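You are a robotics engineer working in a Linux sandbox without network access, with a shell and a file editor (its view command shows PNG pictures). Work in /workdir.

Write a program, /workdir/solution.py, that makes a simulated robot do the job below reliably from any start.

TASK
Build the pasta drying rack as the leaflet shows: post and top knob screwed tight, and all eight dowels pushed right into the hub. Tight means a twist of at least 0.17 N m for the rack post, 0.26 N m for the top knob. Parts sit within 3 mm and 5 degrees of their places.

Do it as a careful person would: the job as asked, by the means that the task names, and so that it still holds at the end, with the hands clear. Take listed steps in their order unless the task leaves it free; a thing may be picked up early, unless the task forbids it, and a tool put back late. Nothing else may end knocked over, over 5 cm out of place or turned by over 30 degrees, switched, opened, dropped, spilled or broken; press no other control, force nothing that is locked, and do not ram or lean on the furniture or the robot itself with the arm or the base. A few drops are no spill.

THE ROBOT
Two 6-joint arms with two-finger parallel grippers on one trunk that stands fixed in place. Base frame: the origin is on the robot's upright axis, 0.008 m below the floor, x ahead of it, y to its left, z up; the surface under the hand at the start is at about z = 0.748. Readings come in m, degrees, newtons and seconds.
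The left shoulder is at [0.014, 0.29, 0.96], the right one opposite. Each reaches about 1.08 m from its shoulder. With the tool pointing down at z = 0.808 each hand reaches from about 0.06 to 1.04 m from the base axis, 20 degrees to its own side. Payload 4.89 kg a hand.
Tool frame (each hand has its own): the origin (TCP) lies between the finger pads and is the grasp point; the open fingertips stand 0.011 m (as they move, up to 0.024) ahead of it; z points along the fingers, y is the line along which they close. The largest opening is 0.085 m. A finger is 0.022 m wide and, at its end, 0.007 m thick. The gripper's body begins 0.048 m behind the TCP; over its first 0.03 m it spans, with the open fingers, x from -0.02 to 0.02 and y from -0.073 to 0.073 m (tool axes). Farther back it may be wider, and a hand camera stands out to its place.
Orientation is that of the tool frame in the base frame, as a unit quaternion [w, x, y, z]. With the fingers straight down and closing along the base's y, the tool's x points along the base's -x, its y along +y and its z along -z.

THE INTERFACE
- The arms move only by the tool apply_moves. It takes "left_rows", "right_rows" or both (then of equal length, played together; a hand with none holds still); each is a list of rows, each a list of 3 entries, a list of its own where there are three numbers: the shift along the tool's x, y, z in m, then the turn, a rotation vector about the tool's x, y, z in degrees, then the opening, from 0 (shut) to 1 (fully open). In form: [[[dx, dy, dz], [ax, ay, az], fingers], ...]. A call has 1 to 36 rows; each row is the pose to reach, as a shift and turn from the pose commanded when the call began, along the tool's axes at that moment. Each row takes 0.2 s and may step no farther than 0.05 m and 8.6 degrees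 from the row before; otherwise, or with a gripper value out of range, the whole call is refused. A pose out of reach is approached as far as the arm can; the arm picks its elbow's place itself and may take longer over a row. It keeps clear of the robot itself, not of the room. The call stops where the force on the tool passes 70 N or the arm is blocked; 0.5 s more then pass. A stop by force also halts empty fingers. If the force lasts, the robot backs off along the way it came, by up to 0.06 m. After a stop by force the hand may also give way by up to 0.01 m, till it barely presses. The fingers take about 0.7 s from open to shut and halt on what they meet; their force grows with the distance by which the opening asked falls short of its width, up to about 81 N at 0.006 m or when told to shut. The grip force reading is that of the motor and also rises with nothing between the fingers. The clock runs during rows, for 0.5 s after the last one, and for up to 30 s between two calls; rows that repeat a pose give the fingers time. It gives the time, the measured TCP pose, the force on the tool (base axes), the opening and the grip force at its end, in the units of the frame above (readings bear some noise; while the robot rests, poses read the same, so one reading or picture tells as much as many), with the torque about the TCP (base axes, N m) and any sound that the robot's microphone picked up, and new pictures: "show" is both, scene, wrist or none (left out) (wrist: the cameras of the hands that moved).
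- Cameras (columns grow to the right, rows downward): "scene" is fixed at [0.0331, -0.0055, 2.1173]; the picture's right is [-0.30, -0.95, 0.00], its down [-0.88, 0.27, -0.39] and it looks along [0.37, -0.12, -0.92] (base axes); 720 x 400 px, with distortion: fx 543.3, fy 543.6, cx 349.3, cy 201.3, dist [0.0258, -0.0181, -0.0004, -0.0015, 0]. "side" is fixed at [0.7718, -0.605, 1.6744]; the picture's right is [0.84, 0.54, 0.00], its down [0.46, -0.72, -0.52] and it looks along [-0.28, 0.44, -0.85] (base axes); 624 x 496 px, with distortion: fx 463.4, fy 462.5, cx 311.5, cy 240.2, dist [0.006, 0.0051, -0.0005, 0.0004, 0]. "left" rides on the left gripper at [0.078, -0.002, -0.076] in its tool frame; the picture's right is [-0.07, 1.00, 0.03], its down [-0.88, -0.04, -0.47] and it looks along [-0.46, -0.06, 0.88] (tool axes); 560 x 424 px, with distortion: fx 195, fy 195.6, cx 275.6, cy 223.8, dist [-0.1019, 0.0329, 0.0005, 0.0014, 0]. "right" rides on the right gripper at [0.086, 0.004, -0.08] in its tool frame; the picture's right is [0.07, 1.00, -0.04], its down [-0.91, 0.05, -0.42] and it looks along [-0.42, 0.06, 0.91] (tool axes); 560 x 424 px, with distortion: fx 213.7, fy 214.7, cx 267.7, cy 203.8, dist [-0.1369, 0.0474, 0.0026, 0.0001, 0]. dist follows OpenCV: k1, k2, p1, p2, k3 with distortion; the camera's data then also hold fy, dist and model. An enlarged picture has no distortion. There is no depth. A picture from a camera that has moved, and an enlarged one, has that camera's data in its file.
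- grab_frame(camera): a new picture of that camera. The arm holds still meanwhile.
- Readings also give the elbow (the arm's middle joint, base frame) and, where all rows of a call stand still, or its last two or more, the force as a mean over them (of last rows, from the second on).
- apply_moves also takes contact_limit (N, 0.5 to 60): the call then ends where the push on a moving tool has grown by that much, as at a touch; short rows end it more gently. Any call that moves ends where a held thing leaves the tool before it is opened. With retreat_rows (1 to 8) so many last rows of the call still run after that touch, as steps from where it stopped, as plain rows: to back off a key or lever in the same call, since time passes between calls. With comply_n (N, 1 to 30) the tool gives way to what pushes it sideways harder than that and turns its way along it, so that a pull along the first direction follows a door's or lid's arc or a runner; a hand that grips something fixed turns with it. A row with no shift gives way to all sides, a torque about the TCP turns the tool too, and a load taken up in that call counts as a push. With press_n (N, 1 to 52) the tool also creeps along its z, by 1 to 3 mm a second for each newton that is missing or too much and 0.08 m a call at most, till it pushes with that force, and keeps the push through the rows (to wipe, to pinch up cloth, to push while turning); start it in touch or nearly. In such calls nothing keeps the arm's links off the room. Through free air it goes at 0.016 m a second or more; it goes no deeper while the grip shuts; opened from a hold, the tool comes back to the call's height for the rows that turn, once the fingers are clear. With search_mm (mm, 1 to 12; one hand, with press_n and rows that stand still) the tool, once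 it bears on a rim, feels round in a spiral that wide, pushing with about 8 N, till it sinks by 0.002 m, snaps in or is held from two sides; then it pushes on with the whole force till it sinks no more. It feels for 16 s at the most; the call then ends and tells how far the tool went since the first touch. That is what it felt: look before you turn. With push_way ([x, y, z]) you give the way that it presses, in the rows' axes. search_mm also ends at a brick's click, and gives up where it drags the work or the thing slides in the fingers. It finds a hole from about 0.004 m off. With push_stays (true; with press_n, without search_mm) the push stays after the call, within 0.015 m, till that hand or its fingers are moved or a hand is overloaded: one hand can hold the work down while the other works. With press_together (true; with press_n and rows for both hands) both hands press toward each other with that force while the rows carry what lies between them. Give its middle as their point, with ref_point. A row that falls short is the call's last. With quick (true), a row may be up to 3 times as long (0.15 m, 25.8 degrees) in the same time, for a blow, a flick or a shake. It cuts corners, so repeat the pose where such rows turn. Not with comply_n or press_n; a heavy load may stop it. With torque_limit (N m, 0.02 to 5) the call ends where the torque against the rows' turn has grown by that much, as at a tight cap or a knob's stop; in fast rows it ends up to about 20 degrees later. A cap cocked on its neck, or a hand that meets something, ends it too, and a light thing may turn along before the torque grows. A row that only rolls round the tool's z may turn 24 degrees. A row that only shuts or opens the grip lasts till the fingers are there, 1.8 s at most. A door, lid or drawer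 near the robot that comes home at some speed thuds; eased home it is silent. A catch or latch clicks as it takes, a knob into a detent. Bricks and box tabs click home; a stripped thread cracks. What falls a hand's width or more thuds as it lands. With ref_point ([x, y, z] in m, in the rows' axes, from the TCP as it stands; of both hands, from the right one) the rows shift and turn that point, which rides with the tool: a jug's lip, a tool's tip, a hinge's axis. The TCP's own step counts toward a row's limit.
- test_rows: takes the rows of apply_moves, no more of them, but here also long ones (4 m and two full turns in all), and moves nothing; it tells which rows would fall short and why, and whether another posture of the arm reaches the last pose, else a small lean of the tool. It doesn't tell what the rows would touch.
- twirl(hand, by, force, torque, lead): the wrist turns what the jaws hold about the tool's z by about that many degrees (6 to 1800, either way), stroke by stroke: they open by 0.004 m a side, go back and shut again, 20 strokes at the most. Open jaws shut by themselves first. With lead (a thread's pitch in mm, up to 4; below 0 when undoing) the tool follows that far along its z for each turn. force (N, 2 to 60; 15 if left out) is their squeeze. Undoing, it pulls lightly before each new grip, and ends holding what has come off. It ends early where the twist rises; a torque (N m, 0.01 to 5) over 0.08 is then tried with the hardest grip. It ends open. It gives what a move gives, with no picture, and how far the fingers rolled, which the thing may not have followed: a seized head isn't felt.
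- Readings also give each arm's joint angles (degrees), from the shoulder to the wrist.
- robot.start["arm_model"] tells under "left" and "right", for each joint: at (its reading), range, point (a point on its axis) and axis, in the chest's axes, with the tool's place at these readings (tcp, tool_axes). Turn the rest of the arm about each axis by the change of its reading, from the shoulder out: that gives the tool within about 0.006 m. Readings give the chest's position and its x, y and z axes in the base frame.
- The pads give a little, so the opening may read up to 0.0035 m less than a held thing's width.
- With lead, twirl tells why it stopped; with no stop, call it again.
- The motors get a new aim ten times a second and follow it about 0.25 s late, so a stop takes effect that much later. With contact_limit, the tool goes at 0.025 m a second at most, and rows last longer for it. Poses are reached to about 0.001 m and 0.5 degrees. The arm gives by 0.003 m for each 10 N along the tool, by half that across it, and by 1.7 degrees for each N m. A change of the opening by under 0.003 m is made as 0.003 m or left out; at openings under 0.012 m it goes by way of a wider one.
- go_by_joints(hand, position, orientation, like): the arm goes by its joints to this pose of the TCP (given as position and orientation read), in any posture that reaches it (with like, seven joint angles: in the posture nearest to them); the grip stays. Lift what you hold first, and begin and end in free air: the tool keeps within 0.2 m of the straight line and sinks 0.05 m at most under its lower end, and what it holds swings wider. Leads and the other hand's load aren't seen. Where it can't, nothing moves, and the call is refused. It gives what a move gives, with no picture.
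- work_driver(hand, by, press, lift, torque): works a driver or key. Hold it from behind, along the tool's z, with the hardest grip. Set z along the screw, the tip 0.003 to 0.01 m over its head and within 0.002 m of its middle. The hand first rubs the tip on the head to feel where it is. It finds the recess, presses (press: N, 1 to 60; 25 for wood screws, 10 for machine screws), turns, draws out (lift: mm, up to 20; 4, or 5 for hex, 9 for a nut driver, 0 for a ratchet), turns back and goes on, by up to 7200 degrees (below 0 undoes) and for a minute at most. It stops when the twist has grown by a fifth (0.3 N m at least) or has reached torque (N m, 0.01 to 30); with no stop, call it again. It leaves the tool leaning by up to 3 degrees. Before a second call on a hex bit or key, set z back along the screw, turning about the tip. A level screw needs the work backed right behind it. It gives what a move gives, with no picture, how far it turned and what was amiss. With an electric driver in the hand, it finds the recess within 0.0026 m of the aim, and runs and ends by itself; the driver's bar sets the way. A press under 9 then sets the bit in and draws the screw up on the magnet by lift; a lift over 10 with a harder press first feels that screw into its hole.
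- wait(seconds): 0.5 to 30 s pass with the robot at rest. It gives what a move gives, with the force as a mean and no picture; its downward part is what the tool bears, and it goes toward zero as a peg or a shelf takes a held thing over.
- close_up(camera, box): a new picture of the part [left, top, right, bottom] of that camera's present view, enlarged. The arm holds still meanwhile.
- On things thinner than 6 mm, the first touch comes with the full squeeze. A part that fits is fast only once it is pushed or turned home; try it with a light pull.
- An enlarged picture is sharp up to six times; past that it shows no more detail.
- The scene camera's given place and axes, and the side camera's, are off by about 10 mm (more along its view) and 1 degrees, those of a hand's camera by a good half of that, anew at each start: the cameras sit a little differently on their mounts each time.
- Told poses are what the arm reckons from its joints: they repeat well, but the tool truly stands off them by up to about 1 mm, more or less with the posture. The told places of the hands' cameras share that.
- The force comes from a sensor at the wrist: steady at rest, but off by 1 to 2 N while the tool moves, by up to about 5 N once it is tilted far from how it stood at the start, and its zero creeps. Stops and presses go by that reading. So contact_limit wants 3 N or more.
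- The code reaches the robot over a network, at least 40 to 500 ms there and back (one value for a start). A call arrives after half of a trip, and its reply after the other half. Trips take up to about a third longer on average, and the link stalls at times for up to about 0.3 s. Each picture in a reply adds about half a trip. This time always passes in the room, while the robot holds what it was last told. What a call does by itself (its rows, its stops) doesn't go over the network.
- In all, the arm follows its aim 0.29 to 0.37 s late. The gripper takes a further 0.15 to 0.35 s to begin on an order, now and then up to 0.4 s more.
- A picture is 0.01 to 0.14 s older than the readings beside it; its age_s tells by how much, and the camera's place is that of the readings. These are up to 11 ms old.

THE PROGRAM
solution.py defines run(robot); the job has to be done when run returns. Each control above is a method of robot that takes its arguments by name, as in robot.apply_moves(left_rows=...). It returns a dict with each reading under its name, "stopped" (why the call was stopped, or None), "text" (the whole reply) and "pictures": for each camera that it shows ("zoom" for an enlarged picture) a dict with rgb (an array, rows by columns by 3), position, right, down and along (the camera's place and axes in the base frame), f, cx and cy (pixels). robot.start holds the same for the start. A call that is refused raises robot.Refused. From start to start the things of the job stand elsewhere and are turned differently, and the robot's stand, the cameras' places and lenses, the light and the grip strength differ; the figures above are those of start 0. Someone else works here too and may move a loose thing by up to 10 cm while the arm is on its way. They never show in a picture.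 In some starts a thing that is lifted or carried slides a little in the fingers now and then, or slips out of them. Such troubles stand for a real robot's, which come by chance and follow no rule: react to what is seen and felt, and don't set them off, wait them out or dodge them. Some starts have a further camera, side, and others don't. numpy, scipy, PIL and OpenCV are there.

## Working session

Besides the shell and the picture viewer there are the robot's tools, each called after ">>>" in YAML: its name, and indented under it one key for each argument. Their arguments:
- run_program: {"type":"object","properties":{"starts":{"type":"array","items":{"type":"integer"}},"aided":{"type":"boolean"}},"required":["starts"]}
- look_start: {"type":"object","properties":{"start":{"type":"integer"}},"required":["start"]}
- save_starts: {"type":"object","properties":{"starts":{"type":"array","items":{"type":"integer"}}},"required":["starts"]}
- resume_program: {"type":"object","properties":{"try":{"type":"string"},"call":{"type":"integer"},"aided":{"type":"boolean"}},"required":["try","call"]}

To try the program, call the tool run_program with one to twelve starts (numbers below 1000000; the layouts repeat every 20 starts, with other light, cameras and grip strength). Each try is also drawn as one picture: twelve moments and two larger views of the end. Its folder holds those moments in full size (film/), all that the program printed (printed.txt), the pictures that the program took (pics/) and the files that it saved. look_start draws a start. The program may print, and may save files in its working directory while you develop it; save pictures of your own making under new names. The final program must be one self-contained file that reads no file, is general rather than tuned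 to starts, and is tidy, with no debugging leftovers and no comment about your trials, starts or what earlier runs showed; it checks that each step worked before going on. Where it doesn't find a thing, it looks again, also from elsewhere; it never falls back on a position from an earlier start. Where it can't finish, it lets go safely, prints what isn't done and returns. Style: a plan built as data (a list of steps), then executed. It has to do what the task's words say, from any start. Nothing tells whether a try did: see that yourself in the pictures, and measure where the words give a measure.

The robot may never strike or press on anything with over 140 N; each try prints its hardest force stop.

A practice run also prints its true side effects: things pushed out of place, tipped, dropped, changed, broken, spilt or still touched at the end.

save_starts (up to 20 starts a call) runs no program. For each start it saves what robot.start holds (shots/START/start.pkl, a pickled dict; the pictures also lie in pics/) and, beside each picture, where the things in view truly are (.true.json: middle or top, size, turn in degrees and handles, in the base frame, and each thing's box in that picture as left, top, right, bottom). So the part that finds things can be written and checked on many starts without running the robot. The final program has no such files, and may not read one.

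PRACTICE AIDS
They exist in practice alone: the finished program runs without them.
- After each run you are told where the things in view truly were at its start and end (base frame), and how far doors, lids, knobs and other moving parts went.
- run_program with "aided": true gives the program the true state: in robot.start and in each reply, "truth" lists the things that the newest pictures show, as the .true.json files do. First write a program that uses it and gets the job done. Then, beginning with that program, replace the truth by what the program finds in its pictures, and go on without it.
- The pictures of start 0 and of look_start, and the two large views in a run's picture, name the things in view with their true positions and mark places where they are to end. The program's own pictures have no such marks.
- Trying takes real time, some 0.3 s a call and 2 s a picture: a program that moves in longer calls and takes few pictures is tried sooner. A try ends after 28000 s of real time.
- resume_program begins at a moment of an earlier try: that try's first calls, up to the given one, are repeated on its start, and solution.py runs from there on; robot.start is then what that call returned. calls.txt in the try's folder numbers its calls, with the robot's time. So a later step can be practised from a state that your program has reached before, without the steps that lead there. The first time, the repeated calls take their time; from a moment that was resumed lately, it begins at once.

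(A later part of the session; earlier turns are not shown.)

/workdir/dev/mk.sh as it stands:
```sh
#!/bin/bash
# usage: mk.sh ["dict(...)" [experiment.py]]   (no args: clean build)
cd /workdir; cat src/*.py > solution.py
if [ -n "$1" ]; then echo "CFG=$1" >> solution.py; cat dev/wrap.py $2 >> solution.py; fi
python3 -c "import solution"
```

```bash
cd /workdir && cat src/75_rack.py
```

```text
# ---------------------------------------------------------------- the growing rack

@dataclass
class Stance:
    """A hand on something that turns about the rack's axis. It may swing tool from low to high degrees."""

    hand: Hand
    tilt: float
    tool: np.ndarray
    about: np.ndarray
    low: float
    high: float
    angle: float = 0.0

    def at(self, angle):
        return turned(self.tool, UP * angle, self.about)

    def recentre(self, point):
        self.tool, self.about = shifted(self.tool, point - self.about), point

    def swing_to(self, angle, rate=22, lead=0.0, **options):
        """Swings by rate degrees a row, sinking by lead each clockwise turn. Tells whether it was stopped."""
        rate = min(rate, 22 if abs(axis_of(self.tool)[2]) > 0.9999999 else 8)
        angles = np.linspace(self.angle, angle, 2 + int(abs(angle - self.angle) / rate))[1:]
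        stopped = self.hand.play([shifted(self.at(a), UP * lead * (a - self.angle) / 360) for a in angles], **options)
        if stopped:
            reached = bearing(self.hand.now[:3, 1]) - bearing(self.tool[:3, 1])
            angle = (self.angle + angle) / 2 + wrap(reached - (self.angle + angle) / 2)
        self.recentre(self.about + UP * lead * (angle - self.angle) / 360)
        self.angle = angle
        return bool(stopped)

    def regrip(self, width, angle):
        """Lets go, swings to angle and grips again. Returns the wrench on the free hand there."""
        hand = self.hand
        if hand.opening < width + 0.01:
            hand.grip(width + 0.014)
        if norm(rotation_vector(inverse(hand.aim) @ self.at(self.angle))) > 1e-6:
            hand.glide(self.at(self.angle))
        self.swing_to(angle)
        zero = (hand.wrench() + hand.weigh()) / 2
        hand.grip(0)
        if abs(hand.width - width) > 0.004:
            raise Setback("the part to be turned is not between the fingers")
        return zero

    def twist(self, zero):
        """The torque with which the work resists a clockwise turn."""
        force, torque = self.hand.wrench() - zero
        return (torque + np.cross(place(self.hand.now) - self.about, force))[2]


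class Rack(Bench):
    """Keeps track of what stands on the foot, and sets and screws parts on top of it."""

    def __init__(self, robot):
        super().__init__(robot)
        self.hub_yaw, self.filled = 0.0, set()
        self.turned_by = {POST_KIND: 0.0, KNOB_KIND: 0.0}

    def on_axis(self, height):
        return self.base + UP * height * self.scale

    def seat_of(self, kind):
        """Where a part sits in the finished rack."""
        height = {FOOT_KIND: 0, POST_KIND: FOOT_TOP, HUB_KIND: FOOT_TOP + POST_SHOULDER,
                  KNOB_KIND: FOOT_TOP + POST_SHOULDER + HUB_HEIGHT}[kind]
        return pose(self.on_axis(height), rotation(UP * self.hub_yaw * (kind is HUB_KIND)))

    def dowel_seat(self, hub, hole, out=0.0):
        """The pose of a dowel in one of the hub's holes, drawn back by out."""
        way = heading(45 * hole)
        bottom = (way * (HUB_FACE - HOLE_DEPTH) + UP * HOLE_HEIGHT) * self.scale
        return hub @ pose(bottom + way * out, axes_along(way, UP))

    def note_fitted(self, kind):
        self.wanted[kind] -= 1
        self.outline_rack()

    def outline_rack(self):
        balls = [np.empty((0, 4))]
        hub = self.along(self.seat_of(HUB_KIND), HOLE_HEIGHT)
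        if not self.wanted[POST_KIND]:
            top = self.along(self.seat_of(KNOB_KIND), 0 if self.wanted[KNOB_KIND] else 0.025)
            balls.append(balls_along(self.on_axis(0.04), top, 0.018, 12))
        if not self.wanted[HUB_KIND]:
            balls.append([[*hub, 0.038 * self.scale]])
        for hole in self.filled:
            way = heading(self.hub_yaw + 45 * hole) * self.scale
            balls.append(balls_along(hub + way * 0.05, hub + way * 0.17, 0.013, 7))
        self.pilot.rack = np.vstack(balls)

    def sight_rack(self, hand, kind, hiders=(), rise=0.0):
        """Measures a fitted part with this hand's camera, and takes the rack's axis from it."""
        guess = shifted(self.seat_of(kind), UP * rise)
        points = self.extent(kind, guess)
        view = hand.close_up(points[points[:, 2] > points[:, 2].max() - 0.07])
        hiders = [*hiders, *((DOWEL, self.scaled(self.dowel_seat(self.seat_of(HUB_KIND), hole))) for hole in self.filled)]
        lean, spins = (1.0, (0, -15, 15)) if kind is HUB_KIND else (0.05, (0,))
        guesses = [guess @ nudge([0, 0, 0, 0, 0, spin]) for spin in spins]
        part, support = self.best_fit([view], kind, guesses, [0.005, 0.005, 0.002, lean, lean, 8], 0.012, 0.7,
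                                      about=pose(self.along(guess, kind.length - 0.02)), hiders=hiders)
        if support < 0.55:
            raise Setback(f"the {kind.name} is not seen where the rack should stand")
        self.base = level(self.along(part, kind.length - 0.02)) + UP * self.table
        if kind is HUB_KIND:
            self.hub_yaw = bearing(part[:3, 0])
        self.outline_rack()
        return part

    def waiting_place(self, point):
        """A free place for the knob, which lies at point, that can be reached under the finished rack, and the hand for it."""
        hub, reach = self.along(self.seat_of(HUB_KIND), HOLE_HEIGHT), 0.17 * self.scale
        self.pilot.rack = np.array([[*(hub + heading(yaw) * reach), 0.015] for yaw in range(0, 360, 15)])
        others = [at for kind in (POST_KIND, HUB_KIND, DOWEL_KIND) for at, _ in self.spots[kind]] + [self.base]

        def strain(hand, at):
            tool = self.hold_on(KNOB_KIND, pose(at), hand.outward(at), 10)
            return self.pilot.strain(hand, [tool, shifted(tool, UP * 0.15)])

        options = []
        for at, hand in itertools.product([point, *self.pilot.room.free_places], self.hands):
            if norm(at - point) < 0.45 and hand.flank * (point - self.base)[1] > -0.05:
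                cost = 2 * ramp(norm(at - self.base) - reach, 0.08, 0.02) + 0.3 * norm(at - hand.arm.base)
                if at is not point:
                    cost += 0.7 + 0.5 * norm(at - point) + ramp(norm(level(others - at)).min(), 0.19, 0.1)
                options.append((cost + strain(hand, at), at, hand))
        self.outline_rack()
        return cheapest(options)[1:]

    # -- setting a part on top

    @staticmethod
    def upright_over(in_hand, point, yaw):
        """The tool pose, coming from yaw, that holds a part upright with its lower end at point."""
        spine = axis_of(in_hand)
        carried = pose(place(in_hand), axes_along(spine, np.cross([0, 1, 0], spine)))
        return pose(point, rotation(UP * yaw)) @ inverse(carried)

    def placing(self, kind, hand, in_hand):
        """The best way to bring a carried part over the rack, as (cost, yaw, tool pose to look from)."""
        tip = self.on_axis(FOOT_STUD if kind is POST_KIND else FOOT_TOP + POST_LENGTH)
        options = []
        for turn in range(-90, 91, 15):
            yaw = hand.outward(tip) + turn
            over = self.upright_over(in_hand, tip + UP * 0.025, yaw)
            seated = self.upright_over(in_hand, place(self.seat_of(kind)), yaw)
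            for away in (180,) if kind is POST_KIND else (-90, 90):
                look = shifted(over, heading(yaw + away) * 0.075)
                cost = self.pilot.strain(hand, [look, over, seated, shifted(seated, UP * 0.05)])
                options.append((cost + 0.002 * abs(turn - 30 * (kind is KNOB_KIND)), yaw, look))
        return cheapest(options)

    def bring(self, kind):
        """Fetches a part for the top of the rack with the hand, and in the grip, that suit it best."""
        def onward(hand, in_hand):
            cost = self.placing(kind, hand, in_hand)[0]
            if kind is KNOB_KIND and cost < np.inf:
                tool = self.upright_over(in_hand, self.on_axis(FOOT_TOP + POST_LENGTH), hand.outward(self.base))
                cost += 60 / (10 + np.ptp(self.pilot.sweep(hand, [tool], self.base)))
            return cost

        return self.fetch(kind, self.hands, onward)

    def lower_on(self, hand, under, tip, sinks):
        """Lines the carried part up with the part under it, and lowers it until it rests sinks below that part's tip."""
        kind, sinks = hand.load.kind, sinks * self.scale
        for attempt in range(3):
            cost, yaw, look = self.placing(kind, hand, hand.load.in_hand)
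            if cost > TOO_AWKWARD:
                raise Setback(f"the {kind.name} cannot be brought over the rack as it is held")
            if attempt:
                hand.move(look)
            else:
                self.pilot.travel(hand, look)
            carried = self.sight_load(hand)
            top = self.along(self.sight_rack(hand, under, [(kind.shape, self.scaled(carried))]), tip)
            touching = self.upright_over(hand.load.in_hand, top, yaw)
            seated = place(touching)[2] - sinks
            hand.move(shifted(touching, UP * 0.02))
            hand.settle(shifted(touching, UP * 0.005))
            touched = hand.feel(shifted(touching, -UP * (sinks + 0.012)))
            if touched and place(hand.now)[2] > seated + 0.003:
                hand.play([hand.aim] * 2, press_n=9, search_mm=4, push_way=(-hand.aim[2, :3]).tolist())
                hand.aim = hand.now
            if touched and -0.005 < place(hand.now)[2] - seated < 0.003:
                return
            hand.move(shifted(hand.aim, UP * (place(touching)[2] + 0.025 - place(hand.aim)[2])), 0.005)
        raise Setback(f"the {kind.name} does not go onto the {under.name}")

    # -- turning things about the rack's axis

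    def take_stance(self, stance, kind, rise=0.0):
        """Comes down with open fingers round a fitted part, after a look at it."""
        hand, expected = stance.hand, self.along(self.seat_of(kind), kind.length - 0.02) + UP * rise
        hand.opening = FULL_OPENING
        self.pilot.travel(hand, shifted(stance.tool, UP * kind.headroom))
        part = self.sight_rack(hand, kind, rise=rise)
        stance.recentre(stance.about + self.along(part, kind.length - 0.02) - expected)
        hand.opening = kind.waist * self.scale + 0.016
        hand.settle(stance.tool, 0.012)

    def turning_stance(self, kind, holding):
        """The stance that turns a part in the fewest strokes. holding(yaw, tilt) gives the tool pose on the part."""
        options = []
        for hand, tilt in itertools.product(self.hands, TOP_TILTS):
            tool = holding(hand.outward(self.base), tilt)
            if self.pilot.strain(hand, [tool, shifted(tool, UP * kind.headroom)]) < np.inf:
                about = level(self.base) + UP * place(tool)[2]
                stance = Stance(hand, tilt, tool, about, *self.pilot.sweep(hand, [tool], about))
                stroke = min(stance.high - stance.low, 300) * (2 if tilt == 0 else 1)
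                if stroke >= 40:
                    options.append((3 * tilt + 100 * norm(place(hand.now) - about) - stroke, stance))
        if not options:
            raise Setback(f"neither hand can turn the {kind.name}")
        return cheapest(options)[1]

    def screw_down(self, stance, thread):
        """Turns clockwise until the thread resists: in whole strokes at first, in short steps near its end."""
        kind, width = thread.kind, thread.kind.waist * self.scale
        zero, give_up = None, max(self.turned_by[kind], thread.free_turn) + 900
        while self.turned_by[kind] < give_up:
            if zero is None or stance.angle <= stance.low:
                zero = stance.regrip(width, stance.high)
            turn = min(max(thread.free_turn - self.turned_by[kind], 20), stance.angle - stance.low)
            if stance.swing_to(stance.angle - turn, lead=THREAD_PITCH * self.scale):
                raise Setback(f"the hand was stopped while turning the {kind.name}")
            self.turned_by[kind] += turn
            if stance.twist(zero) > SNUG:
                stance.hand.weigh()
                if stance.twist(zero) > 0.7 * SNUG:
                    return
        raise Setback(f"the {kind.name}'s thread does not come to an end")

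    def tighten(self, stance, thread, press):
        """Twists in small steps, pressing down so that the foot stays put. Returns the torque that was held."""
        hand, width = stance.hand, thread.kind.waist * self.scale
        zero = stance.regrip(width, np.clip(20, stance.low + 40, stance.high))
        torques = [0.0, 0.0]
        for _ in range(8):
            stance.angle -= np.clip((thread.aimed * 1.1 - torques[-1]) * thread.windup, 1, 5)
            hand.follow([shifted(stance.at(stance.angle), -UP * press * ARM_GIVE)] * 3)
            torques.append(stance.twist(zero))
            if np.mean(torques[-2:]) > thread.aimed:
                break
        hand.glide(stance.at(stance.angle), 0.003)
        hand.grip(width + 0.014)
        return np.convolve(torques, [0.5, 0.5]).max()

    def screw_tight(self, thread, holding):
        """Screws a part that stands on its thread down and tight. holding(part, yaw, tilt) gives the tool pose."""
        kind = thread.kind
        proud = max(thread.free_turn + 200 - self.turned_by[kind], 0) / 360 * THREAD_PITCH * self.scale
        stance = self.turning_stance(kind, functools.partial(holding, shifted(self.seat_of(kind), UP * proud)))
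        self.rest(self.rig.other(stance.hand))
        self.take_stance(stance, kind, proud)
        for press, margin in ((14, 1.6), (28, 1.5), (4, 1.35), (14, 1.15)):
            self.screw_down(stance, thread)
            if self.tighten(stance, thread, press) > margin * thread.needed:
                self.let_go(stance.hand, kind.headroom)
                return
        raise Setback(f"the {kind.name} does not come tight")
```

```bash
cd /workdir && cat src/80_dowels.py src/90_plan.py
```

```text
# ---------------------------------------------------------------- the dowels

@dataclass
class Team:
    """One hand holds the hub while the other pushes dowels along way.

    offset leads from a place as the holder's camera sees it to the same place as the pusher's does.
    """

    holder: Stance
    pusher: Hand
    way: np.ndarray
    offset: np.ndarray = None


@dataclass
class Push:
    """What was felt in a push: how far it went, the force at which the dowel slid, and whether it hit bottom."""

    gone: float = 0.0
    sliding: float = 0.0
    home: bool = False


class Doweller(Rack):
    """Pushes dowels into the hub with both hands."""

    def __init__(self, robot):
        super().__init__(robot)
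        self.team = None
        self.started = None
        self.friction = 0.0

    def choose_dowel(self):
        """The pusher and the spot to take the next dowel from. Those that the rack will overhang come first."""
        options = []
        for (number, (point, yaw)), hand in itertools.product(enumerate(self.spots[DOWEL_KIND]), self.hands):
            part = self.lying_poses(DOWEL_KIND, point + UP, point, yaw)[0]
            cost = 0.1 * self.best_grasp(DOWEL_KIND, [hand], part, lambda *_: 0)[0] + 10 * norm(point - self.base)
            cost += 8 * ramp(hand.flank * (self.base[1] - point[1]), 0, 0.15)
            options.append((cost + 3 * bool(self.team and self.team.pusher is not hand), hand, number))
        if not options or cheapest(options)[0] == np.inf:
            raise Setback("no loose dowel is in view and in reach")
        return cheapest(options)[1:]

    def facing_seat(self, way, out):
        """The pose of a dowel that is pushed into the hub along way, drawn back by out."""
        return self.dowel_seat(pose(place(self.seat_of(HUB_KIND)), rotation(UP * bearing(-way))), 0, out)

    def plan_team(self, pusher):
        """Finds a way to push such that the other hand can hold the collar with its fingers in line with it."""
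        holder, hub = self.rig.other(pusher), self.seat_of(HUB_KIND)
        options = []
        for turn, side, tilt in itertools.product(range(-70, 71, 10), (-90, 90), TOP_TILTS):
            yaw = pusher.outward(self.base) + turn
            hold = self.hold_on(HUB_KIND, hub, yaw + side, tilt)
            cost = self.pilot.strain(holder, [hold, shifted(hold, UP * HUB_KIND.headroom)])
            if cost < np.inf:
                near, far = (self.hold_on(DOWEL_KIND, self.facing_seat(heading(yaw), out), 0, DOWEL_KIND.tilts[0])
                             for out in (0, 0.05))
                cost += self.pilot.strain(pusher, [near, far, shifted(far, UP * 0.05)], holder.arm.solve(hold))
                cost += 0.008 * tilt + 0.001 * abs(turn) + 0.002 * abs(wrap(yaw + side - holder.outward(self.base)))
                options.append((cost, yaw, hold, tilt))
        teams = []
        for cost, yaw, hold, tilt in sorted(options, key=lambda option: option[0])[:12]:
            stance = Stance(holder, tilt, hold, place(hub), *self.pilot.sweep(holder, [hold], self.base))
            if cost < TOO_AWKWARD and stance.high - stance.low >= 30:
                teams.append((cost + 30 / min(stance.high - stance.low, 120), Team(stance, pusher, heading(yaw))))
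        if not teams:
            raise Setback("the hands cannot both reach the hub")
        return cheapest(teams)[1]

    def form_team(self, pusher):
        """Puts the other hand on the hub's collar, and lets both cameras agree on where the hub is."""
        if self.team and self.team.pusher is pusher:
            return
        self.release_hub()
        team = self.plan_team(pusher)
        holder = team.holder.hand
        self.rest(pusher)
        self.take_stance(team.holder, HUB_KIND)
        holder.grip(0)
        if abs(holder.width - HUB_KIND.waist * self.scale) > 0.004:
            raise Setback("the fingers did not close on the hub")
        pusher.opening = FULL_OPENING
        tool = self.hold_on(DOWEL_KIND, self.facing_seat(team.way, 0.035), 0, DOWEL_KIND.tilts[0])
        self.pilot.travel(pusher, shifted(tool, UP * 0.045))
        seen = self.sight_rack(pusher, HUB_KIND, gripper_hiders(holder.now, holder.width))
        team.offset = self.along(seen, HOLE_HEIGHT) - self.along(self.sight_rack(holder, HUB_KIND), HOLE_HEIGHT)
        if norm(team.offset) > 0.005:
            raise Setback("the two cameras disagree about the hub")
        self.team = team

    def release_hub(self):
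        if self.team:
            team, self.team = self.team, None
            self.let_go(team.holder.hand, HUB_KIND.headroom)

    def present(self, holes):
        """Turns the hub until the nearest of these holes faces the pusher. Returns that hole."""
        stance = self.team.holder

        def missing(hole):
            return wrap(bearing(-self.team.way) - self.hub_yaw - 45 * hole)

        def within_sweep(angle):
            return np.clip(angle, stance.low, stance.high)

        def carry_to(angle):
            before = stance.angle
            stopped = abs(angle - before) > 0.3 and stance.swing_to(angle, 8, torque_limit=0.6)
            self.hub_yaw += stance.angle - before
            if stopped:
                raise Setback("the hub does not turn freely")

        self.rest(self.team.pusher)
        hole = min(holes, key=lambda hole: abs(missing(hole)))
        for _ in range(10):
            if abs(stance.angle + missing(hole)) > 5:
                carry_to(within_sweep(stance.angle + missing(hole) + within_sweep(-missing(hole))))
                stance.regrip(HUB_KIND.waist * self.scale, within_sweep(-missing(hole)))
                continue
            carry_to(stance.angle + missing(hole))
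            self.sight_rack(stance.hand, HUB_KIND)
            if abs(missing(hole)) < 2:
                return hole
        raise Setback("the hub does not follow the fingers")

    @staticmethod
    def carrying_to(seat, in_hand):
        """The tool pose that holds a dowel at seat."""
        return seat @ inverse(pose(place(in_hand), axes_along(axis_of(in_hand), -UP)))

    def pushing_strain(self, hand, in_hand):
        tools = [self.carrying_to(self.facing_seat(self.team.way, out), in_hand) for out in (0, 0.06)]
        return self.pilot.strain(hand, tools + [shifted(tools[1], UP * 0.04)], self.team.holder.hand.angles)

    def line_up(self, hub, hole):
        """Brings the carried dowel in line with a hole, a little way off, as both hands' cameras see it."""
        hand, holder, offset = self.team.pusher, self.team.holder.hand, self.team.offset
        ready = self.dowel_seat(hub, hole, HOLE_DEPTH * self.scale + 0.02)
        for _ in range(4):
            if self.pushing_strain(hand, hand.load.in_hand) > TOO_AWKWARD:
                break
            hand.move(self.carrying_to(ready, hand.load.in_hand), 0.015)
            witness = holder.close_up([self.along(ready, -0.015) - offset, self.along(ready, 0.07) - offset])
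            witness.told = shifted(witness.told, offset)
            error = inverse(ready) @ self.sight_load(hand, [witness], [(HUB, self.scaled(hub))])
            if norm(place(error)) < 0.003 and norm(axis_of(error)[:2]) < 0.03:
                return
        raise Setback("the dowel cannot be lined up with its hole")

    def push(self, way, travel, entry=0.0, sliding=0.0):
        """Pushes along way until the dowel stalls after about travel, while the holder keeps the hub where it is.

        It gives up if the dowel sticks before it has gone as far as entry.
        """
        hands = hand, holder = self.team.pusher, self.team.holder.hand
        zero = hand.weigh()[0]
        hub = self.along(self.seat_of(HUB_KIND), HOLE_HEIGHT)
        aims, starts = (hand.aim, holder.aim), (hand.now, holder.now)
        bending = np.cross(hub - place(hand.now), way) * WRIST_GIVE
        push, brace, shift = Push(sliding=sliding), holder.aim, np.zeros(3)
        drift = force = stiff = 0.0
        while not push.home and force < (16 if push.gone < entry else MOST_PUSH) and push.gone < travel + 0.004:
            closing = 0.005 if 8 < force < 24 and push.gone > entry else 0.003 if force < 50 else 0.002
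            shift = shift + way * (closing * (1 - 0.45 * stiff) - drift)
            brace = shifted(starts[1] @ inverse(holder.now) @ brace, -way * 0.45 * stiff * closing)
            goal = shifted(turned(aims[0], bending * force, place(aims[0])), shift)
            if self.rig.play({hand: [goal] * 3, holder: [brace] * 3}):
                break
            felt = hand.wrench()[0] - zero
            advance, drift = ((apply(one.now @ inverse(start), hub) - hub) @ way for one, start in zip(hands, starts))
            before, push.gone, force = push.gone, advance - drift, -felt @ way
            stiff = np.clip(1 - (push.gone - before) / closing, 0, 1) * (force > 3)
            if stiff < 0.6 and push.gone < travel - 0.001:
                push.sliding = max(push.sliding, force)
            push.home = push.gone > travel - 0.002 and stiff > 0.7 and force > min(push.sliding + 9, MOST_PUSH - 2)
            across = felt + way * force
            shift = shift + unit(across) * np.clip(norm(across) - 1, 0, 4) * 0.7 * ARM_GIVE
        eased = shifted(aims[0], shift + way * (push.gone - shift @ way)), aims[1]
        self.rig.play({one: line(one.aim, goal, fewest=4) for one, goal in zip(hands, eased)})
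        return push

    def insert_dowel(self):
        """Fetches a dowel and pushes it into the next hole, as far as the grip on it allows."""
        hand, spot = self.choose_dowel()
        self.form_team(hand)
        free = [hole for hole in range(8) if hole not in self.filled]
        crosswise = [hole for hole in free if all((hole - other) % 2 == 0 for other in self.filled)]
        hole = self.present(crosswise or free)
        load = self.fetch(DOWEL_KIND, [hand], self.pushing_strain, spot).load
        depth = HOLE_DEPTH * self.scale
        outside = self.dowel_seat(self.seat_of(HUB_KIND), hole, depth + 0.04)
        self.pilot.travel(hand, shifted(self.carrying_to(outside, load.in_hand), UP * 0.04))
        for up, aside in ((0, 0), (0.001, 0), (-0.001, 0), (0, 0.001), (0, -0.001)):
            hub = shifted(self.sight_rack(self.team.holder.hand, HUB_KIND), self.team.offset)
            self.line_up(hub, hole)
            seat = self.dowel_seat(hub, hole)
            hand.settle(self.carrying_to(seat @ pose([up, aside, depth + 0.004]), load.in_hand), 0.008)
            travel = place(inverse(seat) @ hand.now @ load.in_hand)[2]
            self.started, load.engaged = hole, True
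            push = self.push(-axis_of(seat), travel, travel - depth + 0.0045)
            self.sight_load(hand, hiders=[(HUB, self.scaled(hub))])
            proud = place(inverse(seat) @ hand.now @ load.in_hand)[2]
            if proud < depth - 0.0045:
                self.friction = push.sliding if proud < 0.003 else 0.0
                self.filled.add(hole)
                if push.home and proud < 0.002:
                    self.finish_dowel()
                self.let_go(hand, 0.05)
                return
            hand.glide(shifted(hand.aim, axis_of(seat) * 0.015), 0.004)
            self.started, load.engaged = None, False
        raise Setback("the dowel does not find its hole")

    def press_dowel(self):
        """Pushes the dowel that was started, on its outer end, with shut fingers."""
        hole = self.started
        self.filled.add(hole)
        self.outline_rack()
        self.form_team(self.team.pusher if self.team else self.hands[0])
        hand, holder = self.team.pusher, self.team.holder.hand
        if heading(self.hub_yaw + 45 * hole) @ self.team.way > -0.997:
            self.present([hole])
        hub = self.sight_rack(holder, HUB_KIND)
        guess = self.dowel_seat(hub, hole, 0.006)
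        view = holder.close_up(self.extent(DOWEL_KIND, guess))
        dowel, support = self.best_fit([view], DOWEL_KIND, [guess], [0.001, 0.001, 0.004, 2, 2, 0.01], 0.008,
                                       about=guess, hiders=[(HUB, self.scaled(hub))] + gripper_hiders(hand.now, hand.width))
        if support < 0.5:
            self.started = None
            self.filled.remove(hole)
            raise Setback("the dowel did not stay in its hole")
        way, gap = -axis_of(dowel), HOLE_DEPTH * self.scale + 0.002
        end = place(self.dowel_seat(hub, hole)) - way * (DOWEL_LENGTH * self.scale + gap) + self.team.offset
        options = []
        for tilt, below in ((0, 0.008), (12, 0.002), (25, 0.002)):
            tool = pose(end - UP * below, leaning(bearing(way), tilt)) @ pose([0.011, 0, -fingertip_reach(0)])
            options.append((self.pilot.strain(hand, [tool, shifted(tool, UP * 0.05)], holder.angles) + 0.03 * tilt, tool))
        tool = cheapest(options)[1]
        hand.opening = 0
        self.pilot.travel(hand, shifted(tool, UP * 0.05))
        hand.settle(tool, 0.01)
        push = self.push(way, gap + (place(tool) - place(hand.now)) @ way, sliding=self.friction)
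        hand.move(shifted(hand.aim, -way * 0.015))
        self.draw_back(hand, 0.05)
        if not push.home:
            raise Setback("the dowel does not go home")
        self.finish_dowel()

    def finish_dowel(self):
        self.started = None
        self.note_fitted(DOWEL_KIND)


# ---------------------------------------------------------------- the steps of the leaflet

@dataclass(frozen=True)
class Thread:
    """A screwed joint: degrees that it surely turns freely, torques needed and aimed at, degrees for each N m."""

    kind: Kind
    free_turn: float
    needed: float
    aimed: float
    windup: float


POST_THREAD = Thread(POST_KIND, free_turn=1150, needed=0.17, aimed=0.42, windup=8)
KNOB_THREAD = Thread(KNOB_KIND, free_turn=1700, needed=0.26, aimed=0.65, windup=25)


class Builder(Doweller):
    """Each step checks its own result and raises Setback if it has to be tried again."""

    def survey(self):
        views = self.overview()
        self.find_foot(views)
        self.map_room(views)
        for hand in self.hands:
            if not hand.camera.calibrated:
                views += self.calibrate(hand)
        self.map_room(views)

    def move_knob_aside(self):
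        if not self.spots[KNOB_KIND]:
            raise Setback("no loose knob is in view")
        point = level(self.spots[KNOB_KIND][0][0]) + UP * self.table
        at, hand = self.waiting_place(point)
        if at is not point:
            load = self.fetch(KNOB_KIND, [hand], lambda *_: 0).load
            self.put_down(hand, self.upright_over(load.in_hand, at, hand.outward(at)) @ load.in_hand)
            self.spots[KNOB_KIND] = [(at, 0)]
            self.locate(KNOB_KIND, [hand], at)

    def set_post(self):
        hand = self.bring(POST_KIND)
        self.lower_on(hand, FOOT_KIND, FOOT_STUD, 0.0055)
        hand.load = None
        self.note_fitted(POST_KIND)
        hand.grip(hand.width + 0.03)
        hand.play(line(hand.aim, hand.aim @ pose(-UP * 0.08), 0.02))

    def screw_post(self):
        def holding(post, yaw, tilt):
            return pinch(self.along(post, POST_SHOULDER - 0.003), 0.011, yaw, tilt, POST_KIND.waist * self.scale)

        self.screw_tight(POST_THREAD, holding)

    def set_hub(self):
        hand = self.bring(HUB_KIND)
        self.lower_on(hand, POST_KIND, POST_LENGTH, POST_LENGTH - POST_SHOULDER)
        self.hub_yaw = bearing((hand.now @ hand.load.in_hand)[:3, 0])
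        self.note_fitted(HUB_KIND)
        self.let_go(hand, HUB_KIND.headroom)

    def fit_dowel(self):
        if self.started is None:
            self.insert_dowel()
        if self.started is not None:
            self.press_dowel()

    def set_knob(self):
        """Sets the knob on the post's stud, turns it, and pulls lightly to feel that the thread has caught."""
        hand = self.bring(KNOB_KIND)
        self.lower_on(hand, HUB_KIND, POST_LENGTH - POST_SHOULDER, 0.0015)
        about = place(hand.now @ hand.load.in_hand)
        stance = Stance(hand, 0, shifted(hand.aim, -UP * 0.001), about, *self.pilot.sweep(hand, [hand.aim], about))
        stance.swing_to(max(stance.low, -170), 8, THREAD_PITCH * self.scale)
        hand.glide(shifted(hand.aim, UP * 0.001))
        zero = hand.weigh()[0]
        hand.glide(shifted(hand.aim, UP * 0.003), 0.001)
        pull = (zero - hand.weigh()[0])[2]
        hand.glide(shifted(hand.aim, -UP * 0.003), 0.001)
        if pull < 2:
            raise Setback("the knob has not caught the thread")
        self.turned_by[KNOB_KIND] = -stance.angle
        self.note_fitted(KNOB_KIND)
        self.let_go(hand, KNOB_KIND.headroom)

    def screw_knob(self):
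        self.screw_tight(KNOB_THREAD, functools.partial(self.hold_on, KNOB_KIND))

    def clear_hands(self):
        self.rest(*self.hands)

    def free_hands(self):
        """Lets go of the rack, and puts a part that is still carried back on the table."""
        self.team = None
        for hand in sorted(self.hands, key=lambda hand: not hand.load):
            if hand.load and not hand.load.engaged and not hand.feel(self.raised(hand, 0.06), 0.004, 8):
                self.put_down(hand, hand.load.source)
            elif norm(place(hand.now) - place(hand.rest)) > 0.02:
                self.let_go(hand, POST_KIND.headroom)
            self.rest(hand)

    def recover(self):
        self.free_hands()
        if all(hand.camera.calibrated for hand in self.hands):
            views = self.overview()
            self.find_foot(views)
            self.outline_rack()
            self.find_parts(views)


# ---------------------------------------------------------------- the plan

PLAN = [
    ("find the parts", Builder.survey),
    ("put the top knob where the dowels will not overhang it", Builder.move_knob_aside),
    ("stand the post on the foot's stud", Builder.set_post),
    ("screw the post tight", Builder.screw_post),
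    ("slide the hub onto the post", Builder.set_hub),
    *[(f"push dowel {number} into the hub", Builder.fit_dowel) for number in range(1, 9)],
    ("let go of the hub", Builder.release_hub),
    ("start the top knob on its thread", Builder.set_knob),
    ("screw the top knob tight", Builder.screw_knob),
    ("take the hands away", Builder.clear_hands),
]
ATTEMPTS = 6


def succeeds(robot, name, *actions):
    try:
        for action in actions:
            action()
    except (Setback, robot.Refused) as trouble:
        print(f"Trying to {name}: {trouble}")
        return False
    return True


def run(robot):
    builder = Builder(robot)
    for number, (name, step) in enumerate(PLAN):
        action = functools.partial(step, builder)
        tries = [[action]] + [[builder.recover, action]] * (ATTEMPTS - 1)
        if not any(succeeds(robot, name, *actions) for actions in tries):
            any(succeeds(robot, "let go", builder.free_hands) for _ in range(3))
            print("Not done: " + "; ".join(name for name, _ in PLAN[number:]))
            return
    print("The rack is built.")
```

```bash
cd /workdir && cat dev/wrap.py dev/lg.sh dev/p.py dev/tile.py dev/dv.py; ls dev runs
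```

```text
# ======== development wrapper (not part of the final program)
import pickle as _pk, time as _tm, traceback as _tb, os as _os, builtins as _bi, sys as _sys
np.set_printoptions(precision=3,suppress=True,linewidth=200)
class _D: n=0; fit=0; f=None; t0=_tm.time(); clock=0; truth=[]; b=None; fails=0
def log(*a):
    _D.f=_D.f or open('log.txt','w'); _bi.print(f'[{_D.n} {_D.clock:.0f}s]',*a,file=_D.f,flush=True)
def print(*a):
    log('PRINT',*a); _bi.print(*a); _D.fails+=1
    if _D.fails>CFG.get('fails',99) : raise _Stop()
class _Stop(Exception): pass
class _Proxy:
    def __init__(s,r): s._r=r; s.start=r.start; s.Refused=r.Refused
    def __getattr__(s,name):
        def call(**k):
            r=getattr(s._r,name)(**k); _D.n+=1; _D.clock=r.get('clock',_D.clock)
            if r.get('truth'): _D.truth=r['truth']
            if name=='apply_moves':
                extra=[l[:150] for l in r['text'].split('\n') if l and not l.startswith(('left_','right_','chest','clock','left joints','right joints'))]
                if extra: log('  note',extra)
                who=[f.name for f in _tb.extract_stack()]
                for h in('left','right'):
                    if h+'_rows' in k and set(who)&set(CFG.get('trace',())): log('   ',who[-4],h[0],len(k[h+'_rows']),r[h+'_position'],'Z',(Rotation.from_quat(np.roll(r[h+'_orientation'],-1)).as_matrix()[:2,2]*57.3).round(1),'F',r[h+'_ft_force'],'T',r[h+'_ft_torque'],'w',r[h+'_grip_width'],r[h+'_gripper_force'])
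            return r
        return call
_fit=fit
def fit(sights,spread,reach):
    x,sup=_fit(sights,spread,reach); _D.last=(sights,x,sup)
    who=[f.name for f in _tb.extract_stack() if f.name in('calibrate','locate','fetch','sight_rack','sight_load','press_dowel')][-1:]
    key=(id(sights[0].view),id(sights[0].shape)); 
    if key!=getattr(_D,'key',None): _D.key=key; _D.best=-1; _D.fit+=1
    if sup>_D.best:
        _D.best=sup; q=sights[0]; im=q.view.rgb.copy(); ok=(np.abs(q.misfit(x))<1+0.0003*q.density)&(q.trust>0.3)
        for p,o in zip(q.pixels_at(x),ok): cv2.circle(im,tuple(np.rint(p*16).astype(int).tolist()),16,(0,255,255) if o else (255,0,0),-1,cv2.LINE_AA,4)
        cv2.putText(im,'%.2f'%sup,(3,32),0,.5,(255,255,0)); _os.makedirs('fits',exist_ok=True); cv2.imwrite(f'fits/{_D.n:03d}_{"".join(who)}.jpg',im[...,::-1])
    return x,sup
_NAMES={'foot':'marble foot','post':'rack post','hub':'rack hub','dowel':'drying dowel','knob':'top knob'}
def _err(b,kind,part):
    c=b.along(part,(0.032 if kind.name=='foot' else kind.length)/2); T=[t for t in _D.truth if t['name']==_NAMES[kind.name]]
    s=f'{kind.name} at {(c*1000).round().astype(int)} ax {axis_of(part)} sup {_D.best:.2f}'
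    if T: t=min(T,key=lambda t:norm(c-t['centre'])); s+=f" err {((c-t['centre'])*1000).round(1)} true yaw {t['yaw']} tilt {t['tilt']}"
    return s
def _hook(cls,name,after):
    if not hasattr(cls,name): return
    f=getattr(cls,name)
    def g(*a,**k):
        r=f(*a,**k); after(r,*a,**k); return r
    setattr(cls,name,g)
_hook(Bench,'locate',lambda r,b,kind,*a,**k:log('locate',_err(b,kind,r[0])))
_hook(Bench,'fetch',lambda r,b,*a,**k:log('fetched',r.side,'w',r.width,'in_hand',place(r.load.in_hand)*1000,axis_of(r.load.in_hand)))
_hook(Bench,'calibrate',lambda r,b,h:log('calibrated',h.side,place(h.camera.correction)*1000,'s %.4f'%b.scale,_err(b,FOOT_KIND,pose(b.base))))
_hook(Bench,'find_parts',lambda r,b,v:(log('spots',{k.name:[tuple((p[:2]*1000).round().astype(int).tolist()) for p,*_ in s] for k,s in b.spots.items()}),cv2.imwrite('room.png',(b.pilot.room.heights.clip(0,1)**.5*255).astype(np.uint8)[::-1,::-1])))
_hook(Builder,'sight_rack',lambda r,b,h,kind,*a,**k:log('rack',h.side,_err(b,kind,r),'yaw %.1f'%b.hub_yaw))
_hook(Builder,'sight_load',lambda r,b,h,*a,**k:log('load',_err(b,h.load.kind,r),'in_hand',place(h.load.in_hand)*1000,axis_of(h.load.in_hand)))
_hook(Builder,'take_stance',lambda r,b,s,*a,**k:log('stance',s.hand.side,'tilt',s.tilt,s.low,s.high))
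_hook(Builder,'screw_down',lambda r,b,s,t:log('screw_down turned',b.turned_by[t.kind]))
_hook(Builder,'tighten',lambda r,*a,**k:log('tighten',r))
_hook(Stance,'twist',lambda r,s,z:log('   twist %.2f at %.1f'%(r,s.angle),(s.hand.wrench()-z)[0].round(1)))
def _team(r,b,*a):
    if b.team is not getattr(_D,'team',None): _D.team=b.team; log('team way %.0f'%bearing(b.team.way),'offset',b.team.offset*1000)
_hook(Builder,'form_team',_team)
_hook(Builder,'push',lambda r,b,w,t,*a,**k:log('pushed %.1f of %.1f sliding %.0f home %s'%(r.gone*1000,t*1000,r.sliding,r.home)))
def _route(r,p,h,e):
    c=max(p.crowding(h,np.linspace(a,b,30)).max() for a,b in zip(r,r[1:]))
    if c>0.6: log('  route',h.side,len(r),'crowding %.2f'%c,'ends',p.crowding(h,[r[0],r[-1]]))
_hook(Pilot,'route',_route)
def _grasps(r,b,kind,hands,part,onward,top=None):
    if top: log('grasp cost %.2f'%r[0],r[1].side,'z',axis_of(r[3]).round(2))
_hook(Bench,'best_grasp',_grasps)
_KINDS={k.name:k for k in(FOOT_KIND,POST_KIND,HUB_KIND,DOWEL_KIND,KNOB_KIND)}
class _P(_pk.Pickler):
    def persistent_id(s,o):
        if isinstance(o,Kind): return ('kind',o.name)
        if isinstance(o,_Proxy): return ('robot',0)
        if isinstance(o,type) and globals().get(o.__name__) is o: return ('class',o.__name__)
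        if isinstance(o,np.ndarray) and o.size>1e6: return ('field',0)
_run=run
def run(robot):
    global PLAN,Builder
    px=_Proxy(robot); B=Builder; first=0
    if CFG.get('state'):
        class U(_pk.Unpickler):
            def persistent_load(s,i): return {'kind':lambda:_KINDS[i[1]],'robot':lambda:px,'class':lambda:globals()[i[1]],'field':lambda:None}[i[0]]()
        first,_D.n,b=U(open(CFG['state'],'rb')).load(); r=b.pilot.room
        r.field=np.float32(ndimage.distance_transform_edt(~(np.arange(0,.8,.01)<=r.heights[...,None]))*.01); Builder=lambda r:b
    def stepper(i,name,f):
        def g(b,*a):
            _D.b=b; log('== STEP',i,name,'real %.0f'%(_tm.time()-_D.t0))
            if i: _os.makedirs('state',exist_ok=True); _P(open(f'state/{i:02d}_{_D.n}.pkl','wb')).dump((i,_D.n,b))
            if i>=CFG.get('stop',99): raise _Stop()
            return f(b,*a)
        return g
    PLAN=[(p[0],stepper(i,*p[:2]),*p[2:]) for i,p in enumerate(PLAN)][first:]
    try:
        if 'experiment' in globals(): experiment(b if CFG.get('state') else B(px),px)
        else: _run(px)
    except _Stop: pass
    except Exception: log(_tb.format_exc()); _bi.print('CRASH')
    log('END real %.0f'%(_tm.time()-_D.t0))
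#!/bin/bash
# lg.sh run from to [width]
awk -v a=$2 -v b=$3 '{n=substr($1,2)+0; if(n>=a&&n<=b)print}' /workdir/runs/$1/log.txt | sed 's/, / /g; s/  */ /g; s/np.float64//g' | cut -c1-${4:-170}
import re
def sub(path, old, new, count=1):
    s=open(path).read()
    assert s.count(old)>=1, (path, old[:60])
    assert count==0 or s.count(old)==count, (path, old[:60], s.count(old))
    open(path,'w').write(s.replace(old,new))
def between(path, a, b, new):
    s=open(path).read()
    i=s.index(a); k=s.index(b,i+1) if b else len(s)
    open(path,'w').write(s[:i]+new+s[k:])
import sys, numpy as np, cv2
from PIL import Image
# usage: tile.py out cols scale files...
out,cols,scale=sys.argv[1],int(sys.argv[2]),float(sys.argv[3])
ims=[]
for f in sys.argv[4:]:
    im=np.array(Image.open(f).convert('RGB'))
    im=cv2.resize(im,None,fx=scale,fy=scale,interpolation=cv2.INTER_AREA if scale<1 else cv2.INTER_CUBIC)
    cv2.putText(im,f.split('/')[-1][:-4],(3,14),0,0.45,(255,255,0),1)
    ims.append(im)
H=max(i.shape[0] for i in ims);W=max(i.shape[1] for i in ims)
rows=(len(ims)+cols-1)//cols
o=np.zeros((rows*H,cols*W,3),np.uint8)
for k,i in enumerate(ims):
    o[k//cols*H:k//cols*H+i.shape[0],k%cols*W:k%cols*W+i.shape[1]]=i
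Image.fromarray(o).save(out)
import sys; sys.path.insert(0,'/workdir/dev')
from ds import *
import glob as _g
exec(''.join(open(f).read() for f in sorted(_g.glob('/workdir/src/*.py'))))
def open_ds(f):
    d=load(f)
    class R: start=d['start']
    rig=Rig(R); cams={h.side:h.camera for h in rig.hands}
    V={}
    for v in d['views']:
        w=View(v['pic'],cams[v['side']],v['width']); w.raw=v; V[v['side'][0]+v['tag']]=w
    return d,rig,V
def overlay(sight,values=None,k=1,im=None):
    im=cv2.resize(sight.view.rgb,None,fx=k,fy=k,interpolation=cv2.INTER_CUBIC) if im is None else im
    px=sight.pixels_at(values); ok=(np.abs(sight.misfit(values))<1+0.0003*sight.density)&(sight.trust>0.3)
    for p,o in zip(px,ok): cv2.circle(im,tuple(np.rint(((p+0.5)*k-0.5)*16).astype(int).tolist()),12,(0,255,255) if o else (255,0,0),-1,cv2.LINE_AA,4)
    return im
def truth(d,name): return [t for t in d['truth'] if t['name']==name]
def sc(s): return np.diag([s,s,s,1])
def calibrate_ds(d,V):
    ft=truth(d,'marble foot')[0]; c=np.array([*ft['centre'][:2],ft['foot_top_z'][0]]); out={}
    F=[Solid([(0.0848,0.002),(0.0848,0.019),(0.0844,0.0205),(0.0833,0.0216),(0.082,0.022)],sides=96,traced_from=1,spacing=0.006)]
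    s=truth(d,'rack post')[0]['size'][2]/0.269
    for h in 'lr':
        def placed(v): return lambda x:v.eye@inverse(nudge(x))@inverse(v.eye)@pose(c+x[6:9])@sc(s+x[9])
        S=[Sight(V[f'{h}c{i}'],F,placed(V[f'{h}c{i}'])) for i in range(5)]
        x,sup=fit(S,[.006]*3+[.7]*3+[.02]*3+[.05],0.025); S[0].view.camera.correction=nudge(x); out[h]=(c+x[6:9],s+x[9])
    return out
def loose_view(path):
    p=load(path); return View(p,Camera(p,np.eye(4)),0.085)
def section(view,origin,axis,rmax,z0,z1,px=0.0001):
    "picture sampled on the plane through the axis that faces the camera, with a mm grid"
    side=unit(np.cross(axis,place(view.eye)-origin)); r,z=np.meshgrid(np.arange(-rmax,rmax,px),np.arange(z1,z0,-px))
    im=sample(view.rgb,view.project(origin+r[...,None]*side+z[...,None]*axis)).copy()
    for k in np.arange(np.ceil(z0*200)*5,z1*1000,5): y=int(round((z1-k/1000)/px)); im[min(y,len(im)-1),::6]=255; cv2.putText(im,str(int(k)),(0,y-1),0,0.35,(255,255,0))
    for k in np.arange(-int(rmax*200)*5,rmax*1000,5): x=int(round((rmax+k/1000)/px)); im[::6,min(x,im.shape[1]-1)]=255
    return im
dev:
collect.py
collect2.py
ds.py
dv.py
e1.py
e10.py
e2.py
e3.py
e4.py
e5.py
e6.py
e7.py
e8.py
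e9.py
kin0.py
lg.sh
lib0.py
mk.sh
mont.py
p.py
plan_check.py
pr.sh
stats.py
tile.py
wrap.py

runs:
002_start1
003_start9
004_start0
005_start0
006_start0
007_start0
008_start0
009_start0
010_start0
011_start0
012_start0
013_start0
014_start0
015_start0
018_start100
018_start101
018_start102
018_start103
019_start100
020_start100
021_start100
021_start101
```

```bash
cd /workdir && cat dev/plan_check.py | head -60; cat dev/e10.py | head -40
```

```text
# offline check of grasp / team / stance planning on true layouts
import sys,glob,pickle; sys.path.insert(0,'/workdir/dev')
from stats import things
for f in sorted(glob.glob('/workdir/src/*.py')): exec(open(f).read())
np.set_printoptions(precision=2,suppress=True,linewidth=200)
def make(s):
    class R: start=pickle.load(open(f'shots/{s}/start.pkl','rb'))
    b=Builder(R); T=things(s); g=lambda n:[t for t in T if t['name']==n]
    b.scale=g('rack post')[0]['size'][2]/0.269; b.base=np.array(g('marble foot')[0]['centre'])-UP*0.016*b.scale
    b.pilot.floor=b.table+0.025
    room=Room.__new__(Room); ground=level_grid([0.7,0,b.table],(0.7,1.1),0.01); room.corner=ground[0,0]; H=-np.ones(ground.shape[:2])
    for t in T:
        if t['name'] in('marble foot','rack hub','top knob','rack post','drying dowel') or 'cradle' in t['name']: continue
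        loc=(ground-t['centre'])@rotation(UP*t['yaw']); H[(np.abs(loc[...,:2])<np.array(t['size'][:2])/2+0.02).all(-1)]=min(0.29,t['size'][2]+0.06)
    room.heights=H; room.field=np.float32(ndimage.distance_transform_edt(~(np.arange(0,.8,.01)<=H[...,None]))*.01); b.pilot.room=room
    return b,g
def draw(b,r,kind,name):
    cost,h,part,tool=r; o=b.rig.other(h)
    im=np.full((420,900,3),255,np.uint8); S=400
    top=lambda p:(int(260-p[1]*S),int(410-p[0]*S)); side=lambda p:(int(500+p[0]*S),int(410-(p[2]-b.table)*S))
    H=b.pilot.room.heights
    for i,k in np.argwhere(H>0): cv2.circle(im,top(b.pilot.room.corner+[i*.01,k*.01,0]),2,(190,190,190),-1)
    sets=[(np.column_stack([c[0],rr]),col) for (c,rr),col in((h.arm.balls(h.arm.solve(tool),GRIPPER_BALLS),(255,0,0)),(o.arm.balls(o.angles if kind is DOWEL_KIND else o.rest_angles,GRIPPER_BALLS),(0,0,255)))]+[(b.pilot.rack,(0,140,0))]
    if kind is DOWEL_KIND:
        q=h.arm.solve(b.carrying_to(b.facing_seat(b.team.way,0),inverse(tool)@part)); c,rr=h.arm.balls(q,GRIPPER_BALLS); sets.append((np.column_stack([c[0],rr]),(255,170,0)))
    for B,col in sets:
        for x in B:
            for pr in(top,side): cv2.circle(im,pr(x),int(x[3]*S),col,1,cv2.LINE_AA)
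    cv2.putText(im,name+' %.1f'%cost,(5,20),0,.7,(0,0,0)); cv2.imwrite(f'/workdir/viz/pc_{name}.png',im[...,::-1])
if __name__=='__main__':
  for s in map(int,sys.argv[1:]):
    b,g=make(s); out=f'{s} '
    b.fetch=lambda kind,hands,onward:b.best_grasp(kind,hands,b.part,onward)
    t=g('rack post')[0]; w=heading(t['yaw']+90); b.part=pose(t['centre']-w*0.1345*b.scale,axes_along(w,UP)); r=b.bring(POST_KIND); out+=f'post {r[0]:.1f}{r[1].side[0]}{np.degrees(np.arccos(-r[3][2,2])):.0f} '
    b.note_fitted(POST_KIND)
    try: st=b.turning_stance(POST_KIND,lambda y,t:pinch(b.along(b.seat_of(POST_KIND),0.221),0.011,y,t,0.03)); out+=f'turn {st.hand.side[0]}{st.tilt} {st.low},{st.high} | '
    except Setback as e: out+=str(e)
    t=g('rack hub')[0]; b.part=pose(level(np.array(t['centre']))+UP*b.table); r=b.bring(HUB_KIND); out+=f'hub {r[0]:.1f}{r[1].side[0]}{np.degrees(np.arccos(-r[3][2,2])):.0f} | '
    b.note_fitted(HUB_KIND)
    b.spots[DOWEL_KIND]=[(np.array(t['centre']),t['yaw']+90) for t in g('drying dowel')]
    for i in range(8):
        try:
            h,n=b.choose_dowel()
            if not b.team or b.team.pusher is not h:
                b.team=b.plan_team(h); st=b.team.holder; out+=f'[{h.side[0]} t{st.tilt} {st.low},{st.high}] '
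        except Setback as e: out+=str(e); break
        free=[k for k in range(8) if k not in b.filled]; cw=[k for k in free if all((k-o)%2==0 for o in b.filled)]
        miss=lambda k:wrap(bearing(-b.team.way)-b.hub_yaw-45*k); hole=min(cw or free,key=lambda k:abs(miss(k))); b.hub_yaw+=miss(hole); b.outline_rack()
        p,y=b.spots[DOWEL_KIND].pop(n); o=st.hand; saved=dict(b.rig.reading)
        b.rig.reading[o.side+'_position']=place(st.tool); b.rig.reading[o.side+'_orientation']=np.roll(Rotation.from_matrix(st.tool[:3,:3]).as_quat(),1)
        r=b.best_grasp(DOWEL_KIND,[h],b.lying_poses(DOWEL_KIND,p+UP,p,y)[0],b.pushing_strain); out+=f'{r[0]:.1f}/{np.degrees(np.arccos(-r[3][2,2])):.0f} '
        if r[0]>2: draw(b,r,DOWEL_KIND,f'{s}_d{i}')
        b.filled.add(hole); b.note_fitted(DOWEL_KIND)
    b.note_fitted(KNOB_KIND)
    try: st=b.turning_stance(KNOB_KIND,lambda y,t:b.hold_on(KNOB_KIND,shifted(b.seat_of(KNOB_KIND),UP*.007),y,t)); out+=f'turn {st.hand.side[0]}{st.tilt} {st.low},{st.high}'
    except Setback as e: out+=str(e)
    print(out,flush=True)
def run(robot):
    b=Bot(robot); h='right'; b.rep=lambda *a:None
    def kn():
        b.frame('side'); k=b.thing('top knob')[0]; return (k['centre'][2],*k['foot_top_z']),k['yaw']-b.thing('rack post')[0]['yaw']
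    b.grip(h,0.56); b.rel(h,[([0,0,-0.007],[0,0,0])]*3); b.rel(h,[([0,0,0],[0,0,x]) for x in np.linspace(0,170-b.last[h+'_joint angles'][6],16)[1:]])
    # left holds the post
    R=down(-50,60); p=np.array([0.6597,-0.1968,0.90]); b.open['left']=0.7; J(b,'left',p-0.1*R[:,2],R); b.move('left',(p,R),hold=2); b.grip('left',0)
    b.grip(h,0); print(b.last[h+'_position'],b.last[h+'_ft_force']); out=[]
    for i in range(22):
        b.rel(h,[([0,0,0],[0,0,-1.5]),([0,0,0],[0,0,-3])]); z,a=kn(); out.append((a,b.last[h+'_ft_torque'][2]))
    print(out); zz=z; print(z,a)
    for i in range(54):
        b.rel(h,[([0,0,-0.00002],[0,0,-5])]); z,a=kn()
        if z!=zz: print(z,a,b.last[h+'_ft_force']); zz=z
    print('\n'*1600)
```

```bash
cd /workdir && dev/mk.sh "dict(fails=4,trace=('push','lower_on','set_knob','tighten'))"
```

```text
(no output)
```

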